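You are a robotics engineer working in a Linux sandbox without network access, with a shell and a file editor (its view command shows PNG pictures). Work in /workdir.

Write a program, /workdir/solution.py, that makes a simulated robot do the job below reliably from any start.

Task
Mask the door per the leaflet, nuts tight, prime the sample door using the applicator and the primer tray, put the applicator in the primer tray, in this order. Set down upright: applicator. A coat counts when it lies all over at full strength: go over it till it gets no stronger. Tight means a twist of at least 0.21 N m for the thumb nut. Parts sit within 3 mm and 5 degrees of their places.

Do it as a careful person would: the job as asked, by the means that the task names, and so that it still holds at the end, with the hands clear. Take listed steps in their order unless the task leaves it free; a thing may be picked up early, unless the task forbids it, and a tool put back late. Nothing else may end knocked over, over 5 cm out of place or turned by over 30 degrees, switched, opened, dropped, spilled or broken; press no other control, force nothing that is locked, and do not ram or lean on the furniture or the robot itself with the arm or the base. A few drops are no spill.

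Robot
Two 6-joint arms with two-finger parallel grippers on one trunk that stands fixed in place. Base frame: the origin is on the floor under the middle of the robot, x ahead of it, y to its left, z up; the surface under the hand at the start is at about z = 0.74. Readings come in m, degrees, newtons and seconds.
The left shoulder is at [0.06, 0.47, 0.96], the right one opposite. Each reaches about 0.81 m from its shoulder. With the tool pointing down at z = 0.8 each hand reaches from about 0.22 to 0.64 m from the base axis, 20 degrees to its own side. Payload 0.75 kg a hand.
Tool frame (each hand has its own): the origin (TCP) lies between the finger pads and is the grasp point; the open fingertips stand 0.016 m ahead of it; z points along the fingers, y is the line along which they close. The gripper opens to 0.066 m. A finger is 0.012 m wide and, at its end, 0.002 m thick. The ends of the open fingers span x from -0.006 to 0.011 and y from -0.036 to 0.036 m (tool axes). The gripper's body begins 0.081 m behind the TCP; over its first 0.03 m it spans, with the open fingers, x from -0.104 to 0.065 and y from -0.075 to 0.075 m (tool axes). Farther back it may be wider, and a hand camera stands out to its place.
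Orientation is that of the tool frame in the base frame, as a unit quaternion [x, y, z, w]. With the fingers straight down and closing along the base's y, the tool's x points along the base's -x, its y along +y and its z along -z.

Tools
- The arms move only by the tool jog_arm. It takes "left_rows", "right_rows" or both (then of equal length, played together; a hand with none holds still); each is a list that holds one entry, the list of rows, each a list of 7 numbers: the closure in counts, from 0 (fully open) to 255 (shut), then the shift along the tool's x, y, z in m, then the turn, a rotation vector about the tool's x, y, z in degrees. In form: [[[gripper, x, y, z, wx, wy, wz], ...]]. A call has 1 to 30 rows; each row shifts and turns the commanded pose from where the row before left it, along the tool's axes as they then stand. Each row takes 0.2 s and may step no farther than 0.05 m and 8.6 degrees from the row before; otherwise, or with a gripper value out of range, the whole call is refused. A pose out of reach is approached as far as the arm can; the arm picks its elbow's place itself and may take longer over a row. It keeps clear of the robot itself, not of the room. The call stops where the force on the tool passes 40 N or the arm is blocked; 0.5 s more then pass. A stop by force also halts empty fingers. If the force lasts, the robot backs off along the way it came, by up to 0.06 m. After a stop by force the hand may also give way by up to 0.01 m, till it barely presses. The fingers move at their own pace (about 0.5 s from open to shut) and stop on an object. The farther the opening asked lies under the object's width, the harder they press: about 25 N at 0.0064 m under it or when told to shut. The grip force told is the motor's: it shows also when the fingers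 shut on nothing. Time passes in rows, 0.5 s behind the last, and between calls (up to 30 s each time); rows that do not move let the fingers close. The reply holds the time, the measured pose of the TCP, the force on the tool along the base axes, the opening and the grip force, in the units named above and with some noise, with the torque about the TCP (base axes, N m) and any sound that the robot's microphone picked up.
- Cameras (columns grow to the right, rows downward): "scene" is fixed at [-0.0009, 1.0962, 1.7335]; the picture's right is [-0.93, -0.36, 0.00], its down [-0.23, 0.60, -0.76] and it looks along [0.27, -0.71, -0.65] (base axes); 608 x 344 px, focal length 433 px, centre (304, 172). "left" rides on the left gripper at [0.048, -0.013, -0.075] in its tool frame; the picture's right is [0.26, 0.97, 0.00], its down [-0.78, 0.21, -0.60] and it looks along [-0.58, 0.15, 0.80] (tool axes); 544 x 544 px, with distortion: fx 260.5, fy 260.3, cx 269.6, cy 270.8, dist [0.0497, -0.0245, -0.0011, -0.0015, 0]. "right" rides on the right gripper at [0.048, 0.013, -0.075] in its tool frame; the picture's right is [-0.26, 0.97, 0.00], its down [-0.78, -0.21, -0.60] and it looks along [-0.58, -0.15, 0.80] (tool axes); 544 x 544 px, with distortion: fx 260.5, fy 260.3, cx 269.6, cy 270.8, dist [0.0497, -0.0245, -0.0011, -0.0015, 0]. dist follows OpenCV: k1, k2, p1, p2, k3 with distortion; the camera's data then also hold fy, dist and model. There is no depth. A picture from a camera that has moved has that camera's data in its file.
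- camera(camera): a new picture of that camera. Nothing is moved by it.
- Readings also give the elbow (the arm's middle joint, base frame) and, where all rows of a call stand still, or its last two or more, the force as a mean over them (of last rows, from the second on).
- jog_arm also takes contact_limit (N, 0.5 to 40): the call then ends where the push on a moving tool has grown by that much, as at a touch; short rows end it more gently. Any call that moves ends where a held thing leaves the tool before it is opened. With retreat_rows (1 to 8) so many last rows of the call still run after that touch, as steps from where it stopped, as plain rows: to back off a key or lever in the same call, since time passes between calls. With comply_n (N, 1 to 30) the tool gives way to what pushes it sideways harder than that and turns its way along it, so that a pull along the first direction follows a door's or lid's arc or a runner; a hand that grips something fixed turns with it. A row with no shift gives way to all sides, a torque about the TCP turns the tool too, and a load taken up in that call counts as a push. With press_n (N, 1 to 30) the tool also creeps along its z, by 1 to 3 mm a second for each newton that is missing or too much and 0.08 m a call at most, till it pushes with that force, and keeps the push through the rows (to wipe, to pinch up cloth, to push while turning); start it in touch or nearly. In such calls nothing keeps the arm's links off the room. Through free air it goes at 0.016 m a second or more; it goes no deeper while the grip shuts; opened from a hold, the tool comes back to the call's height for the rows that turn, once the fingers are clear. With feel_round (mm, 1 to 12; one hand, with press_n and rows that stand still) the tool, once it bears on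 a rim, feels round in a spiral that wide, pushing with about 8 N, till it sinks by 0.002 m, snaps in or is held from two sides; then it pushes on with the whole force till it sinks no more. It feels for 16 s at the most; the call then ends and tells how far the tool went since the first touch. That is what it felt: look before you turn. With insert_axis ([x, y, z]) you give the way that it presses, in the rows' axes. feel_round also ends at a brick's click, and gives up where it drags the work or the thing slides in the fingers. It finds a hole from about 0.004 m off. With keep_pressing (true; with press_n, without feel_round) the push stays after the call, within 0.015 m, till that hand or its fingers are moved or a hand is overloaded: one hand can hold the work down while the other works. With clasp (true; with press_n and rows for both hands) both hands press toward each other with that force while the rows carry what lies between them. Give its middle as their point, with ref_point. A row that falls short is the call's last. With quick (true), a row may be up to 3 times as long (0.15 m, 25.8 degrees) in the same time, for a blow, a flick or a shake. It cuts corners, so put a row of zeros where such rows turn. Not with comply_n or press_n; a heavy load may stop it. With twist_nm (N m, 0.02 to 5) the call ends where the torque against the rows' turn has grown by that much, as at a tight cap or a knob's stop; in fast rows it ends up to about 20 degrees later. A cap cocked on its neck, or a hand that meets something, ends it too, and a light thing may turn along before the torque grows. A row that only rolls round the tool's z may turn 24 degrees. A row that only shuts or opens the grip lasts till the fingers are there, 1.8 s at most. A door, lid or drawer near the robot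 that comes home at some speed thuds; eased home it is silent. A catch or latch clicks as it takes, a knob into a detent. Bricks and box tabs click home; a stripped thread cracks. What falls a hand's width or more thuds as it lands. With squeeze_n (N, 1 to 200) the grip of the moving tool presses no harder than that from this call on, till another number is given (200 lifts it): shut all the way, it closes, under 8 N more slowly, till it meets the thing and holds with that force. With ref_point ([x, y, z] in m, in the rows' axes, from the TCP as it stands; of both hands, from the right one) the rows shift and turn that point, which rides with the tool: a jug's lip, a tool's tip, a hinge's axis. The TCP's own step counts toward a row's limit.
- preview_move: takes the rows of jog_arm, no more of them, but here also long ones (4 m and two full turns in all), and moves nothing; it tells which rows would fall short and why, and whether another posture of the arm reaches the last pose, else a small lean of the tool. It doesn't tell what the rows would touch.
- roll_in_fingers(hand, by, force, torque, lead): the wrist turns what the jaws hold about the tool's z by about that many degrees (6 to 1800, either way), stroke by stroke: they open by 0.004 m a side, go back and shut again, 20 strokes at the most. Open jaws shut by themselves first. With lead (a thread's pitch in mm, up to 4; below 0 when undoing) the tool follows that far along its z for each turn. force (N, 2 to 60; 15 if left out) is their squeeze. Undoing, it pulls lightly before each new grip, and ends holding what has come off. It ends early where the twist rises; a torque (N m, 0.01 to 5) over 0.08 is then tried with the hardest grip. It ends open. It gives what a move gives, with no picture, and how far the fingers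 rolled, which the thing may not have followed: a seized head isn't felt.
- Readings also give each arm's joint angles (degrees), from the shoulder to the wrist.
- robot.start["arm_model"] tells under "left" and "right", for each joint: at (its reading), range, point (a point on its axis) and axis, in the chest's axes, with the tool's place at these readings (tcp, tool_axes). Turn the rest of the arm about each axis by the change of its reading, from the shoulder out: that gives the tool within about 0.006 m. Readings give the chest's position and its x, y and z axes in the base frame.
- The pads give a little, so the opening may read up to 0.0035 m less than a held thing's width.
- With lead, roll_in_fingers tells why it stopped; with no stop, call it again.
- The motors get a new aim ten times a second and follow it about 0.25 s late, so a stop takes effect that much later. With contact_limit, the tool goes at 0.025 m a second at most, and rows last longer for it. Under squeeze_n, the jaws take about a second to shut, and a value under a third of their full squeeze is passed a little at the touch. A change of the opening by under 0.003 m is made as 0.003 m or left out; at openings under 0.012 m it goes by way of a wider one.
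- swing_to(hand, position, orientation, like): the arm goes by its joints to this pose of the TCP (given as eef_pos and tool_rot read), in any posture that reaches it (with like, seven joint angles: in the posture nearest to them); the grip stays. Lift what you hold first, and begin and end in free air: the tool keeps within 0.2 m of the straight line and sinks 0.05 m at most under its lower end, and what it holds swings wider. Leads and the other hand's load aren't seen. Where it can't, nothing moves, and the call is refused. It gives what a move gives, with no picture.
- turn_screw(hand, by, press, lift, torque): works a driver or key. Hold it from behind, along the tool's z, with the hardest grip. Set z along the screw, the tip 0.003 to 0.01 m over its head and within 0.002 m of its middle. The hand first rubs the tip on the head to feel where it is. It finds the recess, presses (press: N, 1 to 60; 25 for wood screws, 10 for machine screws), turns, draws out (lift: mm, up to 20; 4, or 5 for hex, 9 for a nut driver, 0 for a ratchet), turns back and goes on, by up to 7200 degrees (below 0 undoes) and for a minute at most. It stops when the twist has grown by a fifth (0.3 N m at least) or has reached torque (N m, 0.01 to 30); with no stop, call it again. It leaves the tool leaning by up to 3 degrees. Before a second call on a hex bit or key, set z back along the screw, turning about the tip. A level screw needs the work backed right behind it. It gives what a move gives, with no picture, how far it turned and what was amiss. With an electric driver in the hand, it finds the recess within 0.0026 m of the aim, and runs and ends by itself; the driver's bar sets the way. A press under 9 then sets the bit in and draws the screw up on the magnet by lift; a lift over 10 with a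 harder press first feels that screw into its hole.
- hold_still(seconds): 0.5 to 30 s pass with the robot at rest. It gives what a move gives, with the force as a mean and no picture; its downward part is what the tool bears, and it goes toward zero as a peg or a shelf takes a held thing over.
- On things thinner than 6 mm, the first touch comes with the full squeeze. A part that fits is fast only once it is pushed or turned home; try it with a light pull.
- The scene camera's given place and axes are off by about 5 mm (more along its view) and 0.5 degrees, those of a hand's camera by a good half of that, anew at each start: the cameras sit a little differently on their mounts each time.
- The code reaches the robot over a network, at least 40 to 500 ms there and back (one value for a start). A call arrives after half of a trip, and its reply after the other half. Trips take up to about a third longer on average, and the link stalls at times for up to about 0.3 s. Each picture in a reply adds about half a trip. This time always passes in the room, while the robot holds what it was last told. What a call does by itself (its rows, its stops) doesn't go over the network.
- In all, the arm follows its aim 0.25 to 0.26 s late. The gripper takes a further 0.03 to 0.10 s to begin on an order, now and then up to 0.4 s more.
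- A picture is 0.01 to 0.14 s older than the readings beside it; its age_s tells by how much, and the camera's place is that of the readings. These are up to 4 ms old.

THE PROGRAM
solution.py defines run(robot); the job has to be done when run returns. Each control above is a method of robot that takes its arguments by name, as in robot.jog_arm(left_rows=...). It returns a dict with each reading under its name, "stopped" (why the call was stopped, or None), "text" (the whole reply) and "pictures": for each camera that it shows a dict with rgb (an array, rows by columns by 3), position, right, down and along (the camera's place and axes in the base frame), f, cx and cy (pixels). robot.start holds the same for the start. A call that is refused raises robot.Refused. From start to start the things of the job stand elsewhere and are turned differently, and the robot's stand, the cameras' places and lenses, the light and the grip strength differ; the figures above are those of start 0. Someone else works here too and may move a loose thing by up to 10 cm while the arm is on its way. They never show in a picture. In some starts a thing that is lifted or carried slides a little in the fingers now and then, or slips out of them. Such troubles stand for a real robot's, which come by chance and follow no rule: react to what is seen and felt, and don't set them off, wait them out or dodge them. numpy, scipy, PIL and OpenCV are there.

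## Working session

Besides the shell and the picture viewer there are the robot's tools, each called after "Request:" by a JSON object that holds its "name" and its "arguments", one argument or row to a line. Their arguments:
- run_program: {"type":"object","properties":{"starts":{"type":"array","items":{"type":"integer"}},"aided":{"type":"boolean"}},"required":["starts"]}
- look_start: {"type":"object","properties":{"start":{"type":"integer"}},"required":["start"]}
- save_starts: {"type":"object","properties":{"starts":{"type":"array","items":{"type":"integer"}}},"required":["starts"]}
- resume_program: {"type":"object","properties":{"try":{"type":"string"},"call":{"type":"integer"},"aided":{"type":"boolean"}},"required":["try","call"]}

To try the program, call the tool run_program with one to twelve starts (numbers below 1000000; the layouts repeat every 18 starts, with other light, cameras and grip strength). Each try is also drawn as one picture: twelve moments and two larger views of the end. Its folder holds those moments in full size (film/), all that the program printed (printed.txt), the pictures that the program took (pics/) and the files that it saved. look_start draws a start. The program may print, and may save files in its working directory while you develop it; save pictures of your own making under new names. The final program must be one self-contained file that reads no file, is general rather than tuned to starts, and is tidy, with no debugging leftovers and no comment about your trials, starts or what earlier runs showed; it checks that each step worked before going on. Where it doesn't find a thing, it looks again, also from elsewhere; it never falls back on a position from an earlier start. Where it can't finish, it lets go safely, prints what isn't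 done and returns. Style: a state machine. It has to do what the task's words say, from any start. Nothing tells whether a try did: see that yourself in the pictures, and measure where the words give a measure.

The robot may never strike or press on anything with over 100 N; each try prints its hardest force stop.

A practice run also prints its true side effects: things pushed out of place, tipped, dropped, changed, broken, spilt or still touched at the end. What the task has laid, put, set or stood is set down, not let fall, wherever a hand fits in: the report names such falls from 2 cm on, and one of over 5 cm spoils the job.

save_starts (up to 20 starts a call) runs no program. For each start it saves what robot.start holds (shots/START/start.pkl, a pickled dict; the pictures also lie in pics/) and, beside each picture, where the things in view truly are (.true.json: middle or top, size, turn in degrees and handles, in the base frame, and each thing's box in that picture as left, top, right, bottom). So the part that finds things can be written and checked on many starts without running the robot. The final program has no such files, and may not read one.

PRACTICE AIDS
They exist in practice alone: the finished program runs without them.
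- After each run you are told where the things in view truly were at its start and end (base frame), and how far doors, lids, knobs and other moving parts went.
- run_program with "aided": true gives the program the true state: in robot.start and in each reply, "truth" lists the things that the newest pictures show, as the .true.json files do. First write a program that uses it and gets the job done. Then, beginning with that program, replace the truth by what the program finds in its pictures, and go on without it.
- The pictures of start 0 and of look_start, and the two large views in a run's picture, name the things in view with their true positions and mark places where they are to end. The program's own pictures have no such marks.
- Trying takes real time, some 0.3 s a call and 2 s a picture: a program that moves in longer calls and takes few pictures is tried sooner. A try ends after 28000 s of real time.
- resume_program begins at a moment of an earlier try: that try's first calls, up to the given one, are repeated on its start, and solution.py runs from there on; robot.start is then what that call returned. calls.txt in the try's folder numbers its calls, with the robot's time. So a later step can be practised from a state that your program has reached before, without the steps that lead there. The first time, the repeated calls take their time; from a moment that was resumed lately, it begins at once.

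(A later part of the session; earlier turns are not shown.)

View /workdir/view/a.png

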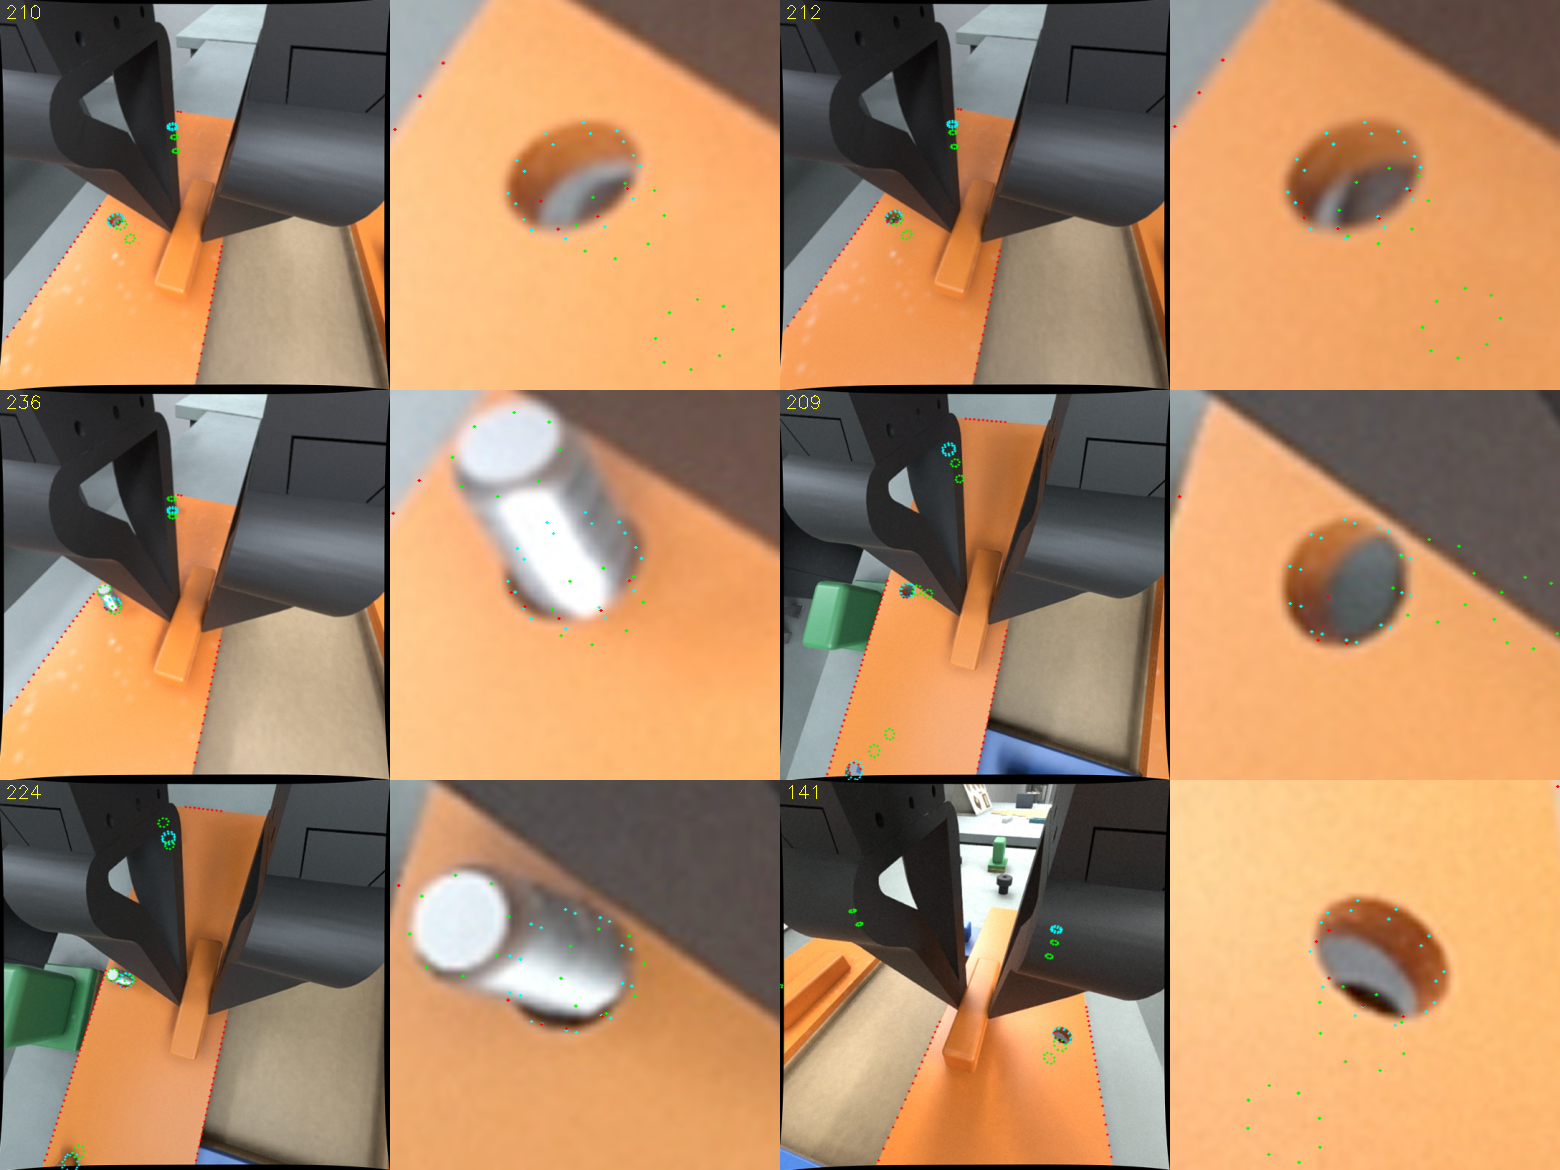

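```bash
cd /workdir; ls; wc -l src/*.py dev/*; cat src/a_geo.py src/b_shapes.py
```

```text
dev
mont.py
pics
runs
shots
solution.py
src
start0
view
    161 src/a_geo.py
     91 src/b_shapes.py
    217 src/c_eye.py
    241 src/d_arm.py
    250 src/e_bench.py
    272 src/f_cell.py
    411 src/g_job.py
     40 dev/base.py
  14476 dev/cal.pkl
     18 dev/cam.pkl
     18 dev/e2.py
     26 dev/e3.py
     26 dev/e4.py
     33 dev/kin.py
     10 dev/lay.py
      9 dev/m1.py
     30 dev/m10.py
     35 dev/m11.py
     22 dev/m12.py
     20 dev/m13.py
     16 dev/m14.py
     16 dev/m15.py
     25 dev/m2.py
     11 dev/m3.py
     26 dev/m4.py
     10 dev/m5.py
     12 dev/m6.py
     16 dev/m7.py
      9 dev/m8.py
     30 dev/m9.py
      3 dev/mk.sh
      3 dev/mk2.sh
     23 dev/off.py
     30 dev/p1.py
     34 dev/p2.py
     10 dev/p3.py
     18 dev/plot.py
      3 dev/show.sh
      0 dev/src_v1
     12 dev/t1.py
      9 dev/t10.py
      6 dev/t11.py
      9 dev/t12.py
     19 dev/t13.py
     12 dev/t14.py
      7 dev/t15.py
     19 dev/t16.py
     12 dev/t17.py
      8 dev/t18.py
     13 dev/t19.py
     16 dev/t2.py
     16 dev/t20.py
     14 dev/t21.py
     23 dev/t22.py
     12 dev/t23.py
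     16 dev/t3.py
      9 dev/t4.py
     24 dev/t5.py
     10 dev/t6.py
      6 dev/t7.py
     32 dev/t8.py
     12 dev/t9.py
     24 dev/util.py
     80 dev/vis.py
     32 dev/x1.py
     21 dev/x10.py
     42 dev/x11.py
     37 dev/x12.py
     36 dev/x13.py
     24 dev/x14.py
     19 dev/x2.py
     43 dev/x3.py
     24 dev/x4.py
      4 dev/x5.py
     33 dev/x6.py
     23 dev/x7.py
     18 dev/x8.py
     27 dev/x9.py
     32 dev/x_cal.py
     11 dev/x_coat.py
     38 dev/x_log.py
     96 dev/y_log.py
  17681 total
"""Masks the sample door, tightens the thumb nuts, primes the panel and puts the applicator in the tray.

Lengths are in metres, angles in radians. The work frame has its origin on the table under the middle of
the door, x away from the robot, y to its left and z up.
"""
import contextlib
import copy
import enum
import functools
import itertools

import cv2
import numpy as np
from scipy.optimize import least_squares
from scipy.spatial.transform import Rotation

DEG = np.pi / 180
UP = np.array([0.0, 0.0, 1.0])


class Trouble(Exception):
    """A step did not work out."""


class Stopped(Trouble):
    """A move was cut short."""


# ---------------------------------------------------------------- geometry

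def rot_x(a):
    c, s = np.cos(a), np.sin(a)
    return np.array([[1, 0, 0], [0, c, -s], [0, s, c]])


def rot_y(a):
    c, s = np.cos(a), np.sin(a)
    return np.array([[c, 0, s], [0, 1, 0], [-s, 0, c]])


def rot_z(a):
    c, s = np.cos(a), np.sin(a)
    return np.array([[c, -s, 0], [s, c, 0], [0, 0, 1]])


def frame(rot=np.eye(3), at=(0, 0, 0)):
    pose = np.eye(4)
    pose[:3, :3], pose[:3, 3] = rot, at
    return pose


def inverse(pose):
    return frame(pose[:3, :3].T, -pose[:3, :3].T @ pose[:3, 3])


def apply(pose, points):
    return np.asarray(points) @ pose[:3, :3].T + pose[:3, 3]


def turn_of(vector):
    return cv2.Rodrigues(np.asarray(vector, float))[0]


def vector_of(rot):
    return Rotation.from_matrix(rot).as_rotvec()


def nudged(pose, change):
    """The pose shifted by change[:3] and turned by change[3:] about its own origin, in the outer axes."""
    return frame(turn_of(change[3:]) @ pose[:3, :3], pose[:3, 3] + change[:3])


def change_of(start, end):
    return np.r_[end[:3, 3] - start[:3, 3], vector_of(end[:3, :3] @ start[:3, :3].T)]


def shifted(pose, by):
    return frame(pose[:3, :3], pose[:3, 3] + by)


def line(start, end, step):
    """Poses along a straight move, a step apart."""
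    change = change_of(start, end)
    count = 1 + int(max(np.linalg.norm(change[:3]), 0.15 * np.linalg.norm(change[3:])) / step)
    return [nudged(start, change * k / count) for k in range(1, count + 1)]


def spiral(radii, depths, turns):
    """Shifts that wind round the upright, eight to a turn, from the first radius and depth to the last."""
    part = np.linspace(0, 1, round(8 * turns))
    radius, angle = np.interp(part, (0, 1), radii), 2 * np.pi * turns * part
    return np.c_[radius * np.cos(angle), radius * np.sin(angle), -np.interp(part, (0, 1), depths)]


def yaw_of(pose):
    return np.arctan2(pose[1, 0], pose[0, 0])


def unit(vector):
    return vector / np.linalg.norm(vector, axis=-1, keepdims=True)


def pointing(heading, lean=0.0, bank=0.0):
    """Tool axes: fingers down, leaning toward the heading, with the camera on the side they come from."""
    return rot_z(heading) @ rot_y(-lean) @ rot_x(bank) @ np.diag([-1.0, 1.0, -1.0])


# ---------------------------------------------------------------- kinematics, from the shoulder

UPPER_ARM, FOREARM, HAND_LENGTH = np.array([0.0595, 0.0, 0.3]), 0.3, 0.1998
UPPER_LENGTH, UPPER_BEND = np.linalg.norm(UPPER_ARM), np.arctan2(UPPER_ARM[0], UPPER_ARM[2])
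JOINT_LOW = np.array([-120, -95, 28, -160, 14, -165]) * DEG
JOINT_HIGH = np.array([120, 66, 160, 160, 120, 165]) * DEG


def linkage(q):
    """The tool's pose, and a point on and the direction of each joint's axis."""
    r0 = rot_z(q[0])
    r1 = r0 @ rot_y(q[1])
    r2 = r1 @ rot_y(q[2])
    r3 = r2 @ rot_z(q[3])
    r4 = r3 @ rot_y(q[4])
    elbow = r1 @ UPPER_ARM
    wrist = elbow + FOREARM * r2[:, 2]
    points = np.array([np.zeros(3), np.zeros(3), elbow, wrist, wrist, wrist])
    axes = np.array([UP, r0[:, 1], r0[:, 1], r2[:, 2], r3[:, 1], r4[:, 2]])
    return frame(r4 @ rot_z(q[5]), wrist + HAND_LENGTH * r4[:, 2]), points, axes


def forward(q):
    return linkage(q)[0]


def jacobian(q):
    tool, points, axes = linkage(q)
    return np.vstack([np.cross(axes, tool[:3, 3] - points).T, axes.T])


def backward(tool):
    """The joint angles for a pose of the tool, elbow up; None where it is too far."""
    wrist = tool[:3, 3] - HAND_LENGTH * tool[:3, 2]
    span = np.linalg.norm(wrist)
    if not 0.05 < span < UPPER_LENGTH + FOREARM:
        return None
    lift = np.arccos((UPPER_LENGTH ** 2 + span ** 2 - FOREARM ** 2) / (2 * UPPER_LENGTH * span))
    bend = np.arccos((span ** 2 - UPPER_LENGTH ** 2 - FOREARM ** 2) / (2 * UPPER_LENGTH * FOREARM))
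    q0 = np.arctan2(wrist[1], wrist[0])
    q1 = np.arctan2(np.hypot(wrist[0], wrist[1]), wrist[2]) - lift - UPPER_BEND
    q2 = bend + UPPER_BEND
    m = (rot_z(q0) @ rot_y(q1 + q2)).T @ tool[:3, :3]
    return np.array([q0, q1, q2, np.arctan2(m[1, 2], m[0, 2]), np.arccos(np.clip(m[2, 2], -1, 1)),
                     np.arctan2(m[2, 1], -m[2, 0])])


def gravity_load(q):
    """Roughly the torque of the arm's own weight at each joint."""
    tool, points, axes = linkage(q)
    centres = np.array([points[2] / 2, (points[2] + points[3]) / 2, points[3] + 0.08 * tool[:3, 2]])
    carried = np.array([[7.8, 6.9, 7.8]] * 2 + [[0, 6.9, 7.8]] + [[0, 0, 7.8]] * 3)
    lever = carried @ centres - carried.sum(1)[:, None] * points
    return lever[:, 0] * axes[:, 1] - lever[:, 1] * axes[:, 0]
from a_geo import *


# ---------------------------------------------------------------- shapes

def rectangle(length, width, x=0.0, y=0.0):
    return np.array([(-1, -1), (1, -1), (1, 1), (-1, 1)]) * (length / 2, width / 2) + (x, y)


def rounded(length, width, radius):
    turns = (np.arange(4)[:, None] + [0, 0.5, 1] + 2) * np.pi / 2
    arcs = radius * np.stack([np.cos(turns), np.sin(turns)], -1)
    return (rectangle(length - 2 * radius, width - 2 * radius)[:, None] + arcs).reshape(-1, 2)


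def circle(diameter, x=0.0, y=0.0, corners=20):
    a = np.arange(corners) * 2 * np.pi / corners
    return np.c_[np.cos(a), np.sin(a)] * diameter / 2 + (x, y)


def edge(start, end, outward, face_a, face_b):
    """Samples along an edge: place, direction, the side away from the colour, and its two faces' normals."""
    count = max(1, int(np.linalg.norm(end - start) / 0.003))
    places = start + np.outer((np.arange(count) + 0.5) / count, end - start)
    return np.array([(p, unit(end - start), outward, face_a, face_b) for p in places])


def sides(polygon):
    """Each side of a polygon as its ends and its outward normal; a clockwise polygon is a hole."""
    ends = np.c_[polygon, np.zeros(len(polygon))]
    return [(a, b, unit(np.cross(b - a, UP))) for a, b in zip(ends, np.roll(ends, -1, 0))]


def prism_edges(polygon, low, high, upright=True, rounding=0.0):
    """Samples along the edges of an upright prism whose top edges may be rounded."""
    walls = sides(polygon)
    slopes = np.array([(0, 0, 22.5), (22.5, 45, 67.5), (67.5, 90, 90)] if rounding else [(0, 45, 90)]) * DEG
    found = []
    for (a, b, out), (_, _, before) in zip(walls, walls[-1:] + walls[:-1]):
        for angles in slopes:
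            below, normal, above = np.outer(np.cos(angles), out) + np.outer(np.sin(angles), UP)
            rise = high * UP + rounding * (normal - out - UP)
            found.append(edge(a + rise, b + rise, normal, below, above))
        found.append(edge(a + low * UP, b + low * UP, out - UP, out, -UP))
        if upright:
            found.append(edge(a + low * UP, a + (high - rounding) * UP, out + before, out, before))
    return np.concatenate(found)


def flat_edges(polygon, height):
    return np.concatenate([edge(a + height * UP, b + height * UP, out, UP, -UP) for a, b, out in sides(polygon)])


class Shape:
    """A thing of one colour made of upright prisms, each given as polygon, foot and top.

    Holes go through the first prism. Marks are further borders of the colour, lines are steps within it.
    """

    def __init__(self, colour, prisms, holes=(), marks=(), edges=None, lines=None, roundings=(0, 0)):
        self.colour, self.prisms, self.lines = colour, prisms, lines
        outer = [prism_edges(*prism, rounding=rounding) for prism, rounding in zip(prisms, roundings)]
        self.solids = [e[:, 0] for e in outer]
        self.edges = np.concatenate(outer) if edges is None else edges
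        self.holes = np.array([(x, y, prisms[0][2] - PLATE) for x, y in holes] or [(0, 0, 0)])
        self.marks = [*marks, *(prism_edges(circle(0.009, x, y, 10)[::-1], *prisms[0][1:], False) for x, y in holes)]
        self.face = flat_edges(prisms[0][0], prisms[0][2])[:, 0]
        self.points = np.concatenate([s[::max(1, len(s) // 120)] for s in self.solids])
        self.boxes = [(np.r_[p.min(0), low], np.r_[p.max(0), high]) for p, low, high in prisms]


DOOR_TOP, PANEL_TOP, PLATE = 0.030, 0.024, 0.003
PANEL = np.array([0.090, 0.150])
POST_X, PIN_Y, PIN_TOP, STUD_TOP = 0.108, 0.100, 0.0465, 0.050
DOOR = Shape('wood', [(rectangle(0.180, 0.240), 0.012, DOOR_TOP)],
             edges=flat_edges(rectangle(0.179, 0.239), DOOR_TOP),
             lines=flat_edges(rectangle(*PANEL + 0.0005)[::-1], DOOR_TOP))
END_SHIELD = Shape('blue', [(rectangle(0.244, 0.050), 0.0015, PLATE), (rectangle(0.054, 0.013), PLATE, 0.021)],
                   [(x, 0) for x in (-POST_X, POST_X)])
HOLE_Y, HANDLE_Y = 0.0245, -0.0205
SIDE_SHIELD = Shape('orange', [(rectangle(0.250, 0.077), 0.0045, 2 * PLATE),
                               (rectangle(0.058, 0.014, 0, HANDLE_Y), 2 * PLATE, 0.022)],
                    [(x, HOLE_Y) for x in (-PIN_Y, 0, PIN_Y)])
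NUT = Shape('black', [(circle(0.0277), 0.0175, 0.028), (circle(0.0175), 0.0, 0.0175)],
            marks=[flat_edges(circle(0.0085, corners=12), 0.028)])
PAD = np.array([0.060, 0.040])
APPLICATOR = Shape('green', [(rounded(*PAD, 0.002), 0.010, 0.016), (rounded(0.044, 0.022, 0.004), 0.016, 0.058)],
                   roundings=(0.002, 0.004))
PRIMER, PRIMER_TOP = np.array([0.103, 0.093]), 0.010
TRAY = Shape('black', [(rounded(0.110, 0.100, 0.007), 0.002, 0.018)],
             marks=[prism_edges(rectangle(*PRIMER)[::-1], PRIMER_TOP - 0.0015, 0.018, False)])wc: dev/src_v1: Is a directory
```

```bash
cd /workdir; cat src/c_eye.py src/d_arm.py
```

```text
from b_shapes import *


# ---------------------------------------------------------------- seeing

def camera_pose(picture):
    u, _, vt = np.linalg.svd(np.c_[picture['right'], picture['down'], picture['along']])
    return frame(u @ vt, picture['position'])


def chroma(rgb):
    """Log ratios of red and of blue to green, and the brightness."""
    level = np.log(cv2.GaussianBlur(rgb.astype(np.float32), (0, 0), 0.8) + 8)
    return level[..., 0] - level[..., 1], level[..., 2] - level[..., 1], np.exp(level.mean(2)) - 8


def colour_cast(rgb):
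    """The chroma and the brightness of the greys in a picture."""
    red, blue, light = chroma(rgb)
    grey = (light > 62) & (light < 227) & (np.hypot(red, blue) < 0.25)
    greys = np.c_[red[grey], blue[grey], light[grey]]
    cast = np.median(greys, 0)
    for _ in range(3):
        cast = np.median(greys[np.linalg.norm(greys[:, :2] - cast[:2], axis=1) < 0.1], 0)
    return cast


def sample(image, pixels, outside=0, mode=cv2.INTER_LINEAR):
    pixels = pixels.astype(np.float32)
    return cv2.remap(image, pixels[..., 0], pixels[..., 1], mode, borderValue=outside)


def grown(mask, size):
    return cv2.dilate(mask.astype(np.uint8), np.ones((size, size), np.uint8)) > 0


class View:
    """A picture freed of lens distortion and colour cast, with its camera's pose in the work frame."""

    def __init__(self, picture, pose, cast):
        self.pose = pose
        self.focal = np.array([picture['f'], picture.get('fy', picture['f'])])
        self.centre = np.array([picture['cx'], picture['cy']])
        matrix = np.array([[self.focal[0], 0, self.centre[0]], [0, self.focal[1], self.centre[1]], [0, 0, 1]])
        self.size = picture['rgb'].shape[:2]
        maps = cv2.initUndistortRectifyMap(matrix, np.array(picture.get('dist', np.zeros(5)), float), None,
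                                           matrix, self.size[::-1], cv2.CV_32FC1)
        self.rgb = cv2.remap(picture['rgb'], *maps, cv2.INTER_CUBIC)
        self.blind = grown(cv2.remap(np.ones(self.size, np.uint8), *maps, cv2.INTER_NEAREST) == 0, 7)
        balanced = self.rgb * np.float32(np.exp([-cast[0], 0, -cast[1]]))
        r, g, b = cv2.split(balanced)
        self.contrast = {'wood': 0.6 * r + 0.4 * g, 'blue': b - r, 'orange': r - b, 'green': g - (r + b) / 2,
                         'black': -balanced.max(2)}
        red, blue, light = chroma(self.rgb)
        red, blue, warm = red - cast[0], blue - cast[1], red - blue - cast[0] + cast[1]
        wood = (warm > 0.16) & (warm < 0.7) & (blue < -0.1) & (red > -0.03) & (light > 70)
        if wood.any():
            wood &= light > 0.66 * np.percentile(light[wood], 70)
        plain = np.hypot(red, blue) < 0.3
        value = cv2.GaussianBlur(balanced, (0, 0), 0.8).max(2)
        lit = np.float32(value > 0.65 * cast[2]) + 0.01
        around = cv2.blur(value * lit, (121, 121)) / cv2.blur(lit, (121, 121))
        gleaming = (red > 0.24) & (blue < -0.1) & (light > 170) | (blue < -0.25) & (self.rgb[..., 0] > 240)
        self.masks = {'wood': wood,
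                      'black': plain & (value < np.maximum(0.78 * around, 0.45 * cast[2])),
                      'orange': (blue < -0.25) & (warm > 0.62) & (red > 0.2) & (light > 35) | gleaming,
                      'blue': (warm < -0.24) & (blue > 0.14) & (light > 45),
                      'green': (red + blue < -0.36) & (red < -0.2) & (light > 30),
                      'pale': plain & (light > 0.8 * cast[2])}
        self.dark = grown(~grown(~plain | (light > 58), 7), 9)

    def past(self, solids):
        """This view, taking what these bodies cover as unseen."""
        view = copy.copy(self)
        view.blind = self.blind | grown(self.cover(solids), 9)
        return view

    def hidden(self, colour):
        """Where a thing of this colour could be without showing."""
        return self.blind if colour in ('black', 'pale') else self.blind & ~self.masks[colour] | self.dark

    def project(self, points):
        """Pixels and depths of points."""
        seen = (points - self.pose[:3, 3]) @ self.pose[:3, :3]
        return seen[..., :2] / np.maximum(seen[..., 2:], 1e-4) * self.focal + self.centre, seen[..., 2]

    def cover(self, solids):
        """The mask of convex bodies, each given by points on its edges."""
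        mask = np.zeros(self.size, np.uint8)
        for solid in solids:
            pixels, depth = self.project(solid)
            pixels = pixels[(depth > 0.004) & (np.abs(pixels).max(1) < 20000)]
            if len(pixels) > 2:
                cv2.fillConvexPoly(mask, cv2.convexHull(np.round(pixels * 8).astype(np.int32)), 1, shift=3)
        return mask > 0

    def outline(self, edges, pose):
        """Of these edge samples, those on the outline: their places, pixels and outward normals."""
        eye = apply(inverse(pose), self.pose[:3, 3]) - edges[:, 0]
        edges = edges[(eye * edges[:, 3]).sum(1) * (eye * edges[:, 4]).sum(1) < 0]
        pixels, depth = self.project(apply(pose, edges[:, 0]))
        along, outward = (self.project(apply(pose, edges[:, 0] + 1e-4 * edges[:, k]))[0] - pixels for k in (1, 2))
        normals = unit(along[:, ::-1] * (1, -1) + 1e-12)
        normals *= np.sign((normals * outward).sum(1))[:, None]
        inside = (depth > 0.02) & (pixels > 4).all(1) & (pixels < np.array(self.size[::-1]) - 5).all(1)
        return edges[inside, 0], pixels[inside], normals[inside]

    def match(self, shape, pose, reach):
        """Pairs samples of the shape's outline with the nearest edges of its colour.

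        Gives the places on the shape, the pixels found, the normals, and how many samples should show.
        """
        def across(pixels, steps):
            return pixels[:, None] + np.asarray(steps, float)[:, None] * normals[:, None]

        places, pixels, normals = self.outline(shape.edges, pose)
        if len(places) and len(shape.solids) > 1:
            body = self.cover([apply(pose, s) for s in shape.solids]).astype(np.float32)
            clear = sample(body, across(pixels, [2.5]))[:, 0] < 0.5
            places, pixels, normals = places[clear], pixels[clear], normals[clear]
        extras = [self.outline(mark, pose) for mark in shape.marks] if reach <= 4 else []
        searched = len(places) + sum(len(e[0]) for e in extras)
        if shape.lines is not None and reach <= 4:
            extras.append(self.outline(shape.lines, pose))
        places, pixels, normals = (np.concatenate(x) for x in zip((places, pixels, normals), *extras))
        if not len(places):
            return places, pixels, normals, 0
        hidden, colour = (m.astype(np.float32) for m in (self.hidden(shape.colour), self.masks[shape.colour]))
        due = (sample(hidden, across(pixels, [-3, 0, 3]), 1).max(1) < 0.01).sum()
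        steps = np.arange(-reach - 2, reach + 3.0)
        inside = sample(colour, across(pixels, steps)) > 0.5
        contrast = self.contrast[shape.colour]
        ends = inside[:, :-3] & inside[:, 1:-2] & ~inside[:, 2:-1] & ~inside[:, 3:]
        if shape.colour == 'black':  # it may gleam and its shadow is as dark, so only sharp edges tell
            value = 20 - sample(contrast, across(pixels, steps))
            rise = value[:, 3:] / value[:, :-3]
            ends = (rise > 1.2) & (rise == cv2.dilate(rise, np.ones((1, 5), np.uint8)))
        distance = np.where(ends, steps[1:-2] + 0.5, 1e3)
        distance = distance[np.arange(len(places)), np.abs(distance).argmin(1)]
        distance[searched:] = np.where(inside[searched:, reach - 1], 0, 1e3)
        good = distance < 1e3
        pixels = pixels + (good * distance)[:, None] * normals
        good &= sample(hidden, across(pixels, [-3, 0, 3]), 1).max(1) < 0.01
        steps = np.arange(-4, 4.01, 0.25)
        profile = sum(sample(contrast, across(pixels + k * normals[:, ::-1] * (1, -1), steps), mode=cv2.INTER_CUBIC)
                      for k in (-0.8, 0, 0.8)) / 3
        slope = profile[:, :-4] - profile[:, 4:]
        good &= slope.max(1) > 6
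        slope = np.maximum(slope - 0.5 * slope.max(1, keepdims=True), 0)
        pixels = pixels + (slope @ steps[2:-2] / (slope.sum(1) + 1e-9))[:, None] * normals
        return places[good], pixels[good], normals[good], due


class Fit:
    """The pose at which a shape's outline lies on the edges of its colour in some views.

    The spread tells how far the guess may be off, along and about the given axes.
    """

    def __init__(self, shape, guess, views, spread, reaches=(16, 8, 4, 3), axes=np.eye(3)):
        self.pose, self.count, self.share = guess, 0, 0.0
        scaled = np.kron(np.eye(2), axes) / spread
        prior = scaled @ scaled.T
        for reach in np.repeat(reaches, 2):
            matches = [view.match(shape, self.pose, reach) for view in views]
            if sum(len(m[0]) for m in matches) < 8:
                return
            scale = max(0.5, reach / 6)
            for _ in range(4):
                misses, slopes = (np.concatenate(x) for x in zip(*map(self.misfit, views, matches)))
                weighted = slopes.T / (scale ** 2 + misses ** 2)
                self.information = weighted @ slopes
                pull = weighted @ misses + prior @ change_of(guess, self.pose)
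                self.pose = nudged(self.pose, -np.linalg.solve(self.information + prior, pull))
        self.count = int((np.abs(misses) < 1.2).sum())
        self.share = self.count / max(1, sum(m[3] for m in matches))

    def misfit(self, view, match):
        places, found, normals, _ = match
        points = apply(self.pose, places)
        pixels, depth = view.project(points)
        pull = np.c_[normals * view.focal, -((pixels - view.centre) * normals).sum(1)] / depth[:, None]
        pull = pull @ view.pose[:3, :3].T
        return ((pixels - found) * normals).sum(1), np.c_[pull, np.cross(points - self.pose[:3, 3], pull)]


def evidence(views, colour, height, low, high, cell):
    """A map of a level plane: up to 1 where the views show the colour, down to -1 where they show another."""
    grid = np.stack(np.meshgrid(*(np.arange(a, b, cell) for a, b in zip(low, high)), [height], indexing='ij'), -1)
    votes, voters = np.zeros((2,) + grid.shape[:2], np.float32)
    for view in views:
        pixels, depth = view.project(grid[:, :, 0])
        seen = (depth > 0.03) & (sample(view.hidden(colour).astype(np.float32), pixels, 1) < 0.5)
        votes += seen * (2 * sample(view.masks[colour].astype(np.float32), pixels) - 1)
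        voters += seen
    return votes / np.maximum(voters, 1)


def best_places(views, colour, polygon, height, low, high, yaws, count, cell=0.003):
    """Where on a level plane the colour best fills the polygon and ends at its rim: scores and poses."""
    chart = evidence(views, colour, height, low, high, cell)
    half = int(np.linalg.norm(polygon, axis=1).max() / cell) + 5
    scores = []
    for yaw in yaws:
        inner = np.zeros((2 * half + 1,) * 2, np.uint8)
        corners = polygon @ rot_z(yaw)[:2, :2].T / cell + half
        cv2.fillConvexPoly(inner, np.round(corners[:, ::-1] * 8).astype(np.int32), 1, shift=3)
        rim = grown(inner, 7) & ~grown(inner, 3)
        pattern = 0.65 * inner / inner.sum() - 0.35 * rim / rim.sum()
        scores.append(cv2.filter2D(chart, -1, pattern.astype(np.float32), borderType=cv2.BORDER_CONSTANT))
    best, turn = np.max(scores, 0), np.argmax(scores, 0)
    found = []
    for _ in range(count):
        i, j = np.unravel_index(best.argmax(), best.shape)
        found.append((best[i, j], frame(rot_z(yaws[turn[i, j]]), (low[0] + i * cell, low[1] + j * cell, 0))))
        cv2.circle(best, (int(j), int(i)), int(0.7 * np.ptp(polygon, axis=0).min() / cell), -1.0, -1)
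    return found
from c_eye import *


# ---------------------------------------------------------------- one arm

OPEN_WIDTH = 0.066


def lofted(sections, spacing):
    """Points on the skin of a body along the tool's z, given by sections (z, x0, x1, y0, y1)."""
    sections = np.array(sections)
    points = []
    for near, far in zip(sections, sections[1:]):
        for z, x0, x1, y0, y1 in np.linspace(near, far, 2 + int(abs(far[0] - near[0]) / spacing)):
            xs, ys = (np.linspace(a, b, 2 + int((b - a) / spacing)) for a, b in ((x0, x1), (y0, y1)))
            points += [(x, y, z) for x in xs for y in ys if x in (x0, x1) or y in (y0, y1) or z == sections[0, 0]]
    return np.unique(np.round(points, 5), axis=0)


FINGER = lofted([(0.016, -0.003, 0.009, 0.0, 0.003), (-0.036, -0.014, 0.018, 0.002, 0.028)], 0.006)
KNUCKLE = lofted([(-0.036, -0.014, 0.018, 0.002, 0.028), (-0.050, -0.017, 0.031, 0.003, 0.031),
                  (-0.081, -0.021, 0.026, 0.004, 0.035)], 0.012)
BODY = np.concatenate([lofted([(near, *span), (far, *span)], 0.018) for near, far, *span in (
    (-0.081, -0.105, -0.024, 0.024, -0.075, 0.075), (-0.081, -0.150, -0.104, -0.030, -0.026, 0.026),
    (-0.070, -0.105, 0.030, 0.065, -0.030, 0.030), (-0.105, -0.230, -0.030, 0.030, -0.030, 0.030))])


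def finger_solids(width):
    return [(part + (0, width / 2, 0)) * (1, side, 1) for part in (FINGER, KNUCKLE) for side in (1, -1)]


@functools.lru_cache(None)
def hand_points(width):
    """Points on the hand, each with the room that it wants besides as a fourth number."""
    parts = zip(finger_solids(width) + [BODY], (0, 0, 0.003, 0.003, 0.007))
    return np.concatenate([np.c_[points, np.full(len(points), room)] for points, room in parts])


def closure_for(width):
    return int(np.clip(round(255 * (1 - width / OPEN_WIDTH)), 0, 255))


class Arm:
    """An arm with its hand camera: corrects its readings by a calibration and leads its joints past friction."""

    # Joint zeros, shoulder place and tilt, camera mount, sag of the joints under load.
    USUAL = np.r_[np.zeros(17), np.array([0, -0.02, -0.09, -0.19, -0.09, 0]) * DEG]
    SPREAD = np.r_[np.array([3, 1.5, 1, 3, 2, 2.5]) * DEG, 0.03, 0.03, 0.005, [0.5 * DEG] * 2,
                   [0.004] * 3, [0.25 * DEG] * 3, np.array([1e-3, 0.03, 0.08, 0.15, 0.1, 1e-3]) * DEG]
    GIVE = np.array([0.45, 0.41, 0.23, 2.0, 0.62, 0.0]) * DEG  # of the joints' drives, per newton metre

    def __init__(self, robot, name, base):
        self.robot, self.name = robot, name
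        self.side = 1 if name == 'left' else -1
        self.shoulder = np.array(robot.start['arm_model'][name]['point'][1])
        self.base = base
        self.errors = self.USUAL.copy()
        self.sightings = []
        self.closure = self.closure_sent = 0
        self.parked = False
        self.load = self.grasp = self.hold = None
        self.note(robot.start)
        picture = robot.start['pictures'][name]
        self.mount = inverse(forward(self.read)) @ inverse(self.root) @ camera_pose(picture)
        self.cast = colour_cast(picture['rgb'])
        self.aim = self.read.copy()

    def note(self, reply):
        """Takes in the readings of a reply, merging the joint angles and the pose for their digits."""
        self.reply = reply
        self.root = frame(np.array(reply['chest axes']).T, reply['chest position']) @ frame(at=self.shoulder)
        q = np.delete(reply[f'{self.name}_joint angles'], 2) * DEG * np.where([1, 0, 0, 1, 0, 1], -self.side, 1)
        tool = frame(Rotation.from_quat(reply[f'{self.name}_tool_rot']).as_matrix(), reply[f'{self.name}_eef_pos'])
        weight = np.repeat([10.0, 0.9], 3)
        slopes = jacobian(q) * weight[:, None]
        miss = change_of(forward(q), inverse(self.root) @ tool) * weight
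        self.read = q + np.linalg.solve(slopes.T @ slopes + np.eye(6), slopes.T @ miss)
        self.width = reply[f'{self.name}_width']

    # -- calibration

    def true_joints(self, read, errors):
        return read + errors[:6] + errors[17:] * gravity_load(read)

    def true_root(self, errors):
        return nudged(self.base @ self.root, np.r_[errors[6:11], 0])

    def tool_at(self, read, errors=None):
        errors = self.errors if errors is None else errors
        return self.true_root(errors) @ forward(self.true_joints(read, errors))

    def camera_at(self, read, errors=None):
        errors = self.errors if errors is None else errors
        return self.tool_at(read, errors) @ nudged(self.mount, errors[11:17])

    @property
    def tool(self):
        return self.tool_at(self.read)

    def solve(self, tool, leeway=0.0):
        """The readings at which the tool truly has this pose; None where the arm cannot get there."""
        q = backward(inverse(self.true_root(self.errors)) @ tool)
        if q is None:
            return None
        read = 2 * q - self.true_joints(q, self.errors)
        return read if (read > JOINT_LOW - leeway).all() and (read < JOINT_HIGH + leeway).all() else None

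    def bearing(self, point):
        """The heading from the shoulder to a point."""
        x, y, _ = point - self.true_root(self.errors)[:3, 3]
        return np.arctan2(y, x)

    def nearest(self, tool, leeway):
        """The readings for this pose, drawn in toward the shoulder as far as need be."""
        inward = -rot_z(self.bearing(tool[:3, 3]))[:, 0]
        reads = (self.solve(shifted(tool, pull * inward), leeway) for pull in 0.001 * np.arange(11) ** 2)
        return next((read for read in reads if read is not None), None)

    def calibrate(self):
        """Fits the errors of the arm and its camera to all its sightings of the door."""
        def misses(scaled):
            errors = self.USUAL + scaled * self.SPREAD
            return np.concatenate([scaled] + [weight @ change_of(np.eye(4), self.camera_at(read, errors) @ door)
                                              for read, door, weight in self.sightings])

        result = least_squares(misses, (self.errors - self.USUAL) / self.SPREAD, loss='soft_l1', f_scale=2, max_nfev=15)
        self.errors = self.USUAL + result.x * self.SPREAD

    def sight(self, view, fit):
        doubt = 4 * np.linalg.inv(fit.information + np.eye(6)) + np.diag(np.repeat([2e-4, 8e-4], 3) ** 2)
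        self.sightings.append((view.read, inverse(view.pose) @ fit.pose, np.linalg.cholesky(np.linalg.inv(doubt)).T))
        self.calibrate()

    def look(self):
        picture = self.robot.camera(camera=self.name)['pictures'][self.name]
        read = backward(inverse(self.root) @ camera_pose(picture) @ inverse(self.mount))
        view = View(picture, self.camera_at(read), self.cast)
        view.read = read
        return view.past([apply(self.tool_at(read), s) for s in finger_solids(self.width)])

    # -- motion

    def slack(self, q):
        """How far the command lies from each joint when its friction bears nothing."""
        load = gravity_load(q)
        return np.array([0, 0.17 - 0.185 * load[1], -0.15, -load[3], -0.11 - 0.5 * load[4], 0]) * DEG

    def breakaway(self, q, way):
        """How much farther it must lie for the joint to move this way."""
        load = gravity_load(q)[1]
        rising, falling = [0.16, 0.35 + 0.066 * load, 0.38, 0.18, 0.25, 0.08], [0.17, 0.3 + 0.15 * load, 0.42, 0.18, 0.26, 0.08]
        return way * np.where(way > 0, rising, falling) * DEG

    def strain(self):
        """How far the command lies beyond the slack, judged from the motors' force."""
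        _, points, axes = linkage(self.read)
        force = self.reply.get(f'{self.name}_mean force', self.reply[f'{self.name}_contact_force'])
        return -(np.cross(axes, points[3] - points) @ force + axes @ self.reply[f'{self.name}_ft_torque']) * self.GIVE

    def send(self, aims, **limits):
        """Plays commanded joint angles as rows, after the fingers have gone to their closure."""
        rows, last = [[self.closure] + [0.0] * 6] * (self.closure != self.closure_sent), forward(self.aim)
        for aim in aims:
            step = inverse(last) @ forward(aim)
            turn = vector_of(step[:3, :3])
            parts = 1 + int(max(np.linalg.norm(step[:3, 3]) / 0.049, np.linalg.norm(turn) / (8.5 * DEG)))
            for k in range(parts):
                shift = turn_of(-turn * k / parts) @ step[:3, 3] / parts
                rows.append([self.closure, *np.round(np.r_[shift, turn / parts / DEG], 7).tolist()])
            last = forward(aim)
        self.aim, self.closure_sent, self.parked = np.array(aims[-1]), self.closure, False
        for k in range(0, len(rows), 30):
            self.note(self.robot.jog_arm(**{f'{self.name}_rows': [rows[k:k + 30]]}, **limits))
            if self.reply['stopped']:
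                self.aim = self.read.copy()
                raise Stopped(f'the {self.name} arm was stopped: {self.reply["stopped"]}')

    def led(self, path):
        """The commands that take the joints through these readings."""
        aims, far, way = [], self.read, np.zeros(6)
        for q in path:
            way = np.where(np.abs(q - far) > 0.06 * DEG, np.sign(q - far), way)
            far = np.where((q - far) * way > 0, q, far)
            aims.append(q + self.slack(q) + self.breakaway(q, way))
        return aims

    def play(self, path, rest=True, free=True, **limits):
        """Moves through joint readings, one a row; at rest no joint is left creeping.

        Only in free air does the motors' force tell where the command stands.
        """
        if free:
            self.aim = self.read + self.slack(self.read) + self.strain()
        aims = self.led(path)
        if rest:
            aims += [aims[-1]] * 2 + [path[-1] + self.slack(path[-1])] * 4
        self.send(aims, **limits)

    def swing(self, stops, pace=1.0, rest=True):
        """Goes by the joints from stop to stop, easing into each."""
        path = []
        for start, end in zip([self.read, *stops], stops):
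            places = [forward(q)[:3, 3] for q in np.linspace(start, end, 9)]
            length = np.linalg.norm(np.diff(places, axis=0), axis=1).sum()
            count = 2 + int(max(length / 0.028, np.abs(end - start).max() / (5 * DEG)) / pace)
            path += list(start + np.outer(1 - np.cos(np.arange(1, count + 1) * np.pi / count), end - start) / 2)
        self.play(path, rest)

    def trace(self, poses, **options):
        """Moves the tool through these poses, one a row."""
        path = [self.nearest(pose, 6 * DEG) for pose in poses]
        if any(q is None for q in path):
            raise Trouble(f'the {self.name} arm does not reach')
        self.play(path, **options)

    def glide(self, end, step=0.006, **options):
        self.trace(line(self.tool, end, step), **options)

    def settle(self, goal, tolerance, point=np.zeros(3), swivel=0.03, tries=6):
        """Corrects with as few joints as will do, till a point that rides with the tool is at its place.

        An error of heading counts as a shift at the swivel's distance.
        """
        weight = np.array([1, 1, 0.5, 0.035, 0.035, swivel])
        for _ in range(tries):
            tool = self.tool
            miss = change_of(tool @ frame(at=point), goal @ frame(at=point)) * weight
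            if np.linalg.norm(miss) < tolerance:
                return True
            slopes = np.array([change_of(tool @ frame(at=point), self.tool_at(self.read + 1e-4 * e) @ frame(at=point))
                               for e in np.eye(6)]).T * 1e4 * weight[:, None]
            options = []
            for used in itertools.product((0, 1), (0, 1) if abs(miss[2]) > 0.0015 else (0,), *[(0, 1)] * 4):
                step = np.linalg.lstsq(slopes * used, miss, rcond=1e-6)[0] * used
                options.append((np.sum((slopes @ step - miss) ** 2) + sum(used) * 0.00025 ** 2, step))
            self.play([self.read + min(options, key=lambda option: option[0])[1]])
        return False

    def grip(self, width):
        self.closure = closure_for(width)
        self.send([self.aim] * 2)
```

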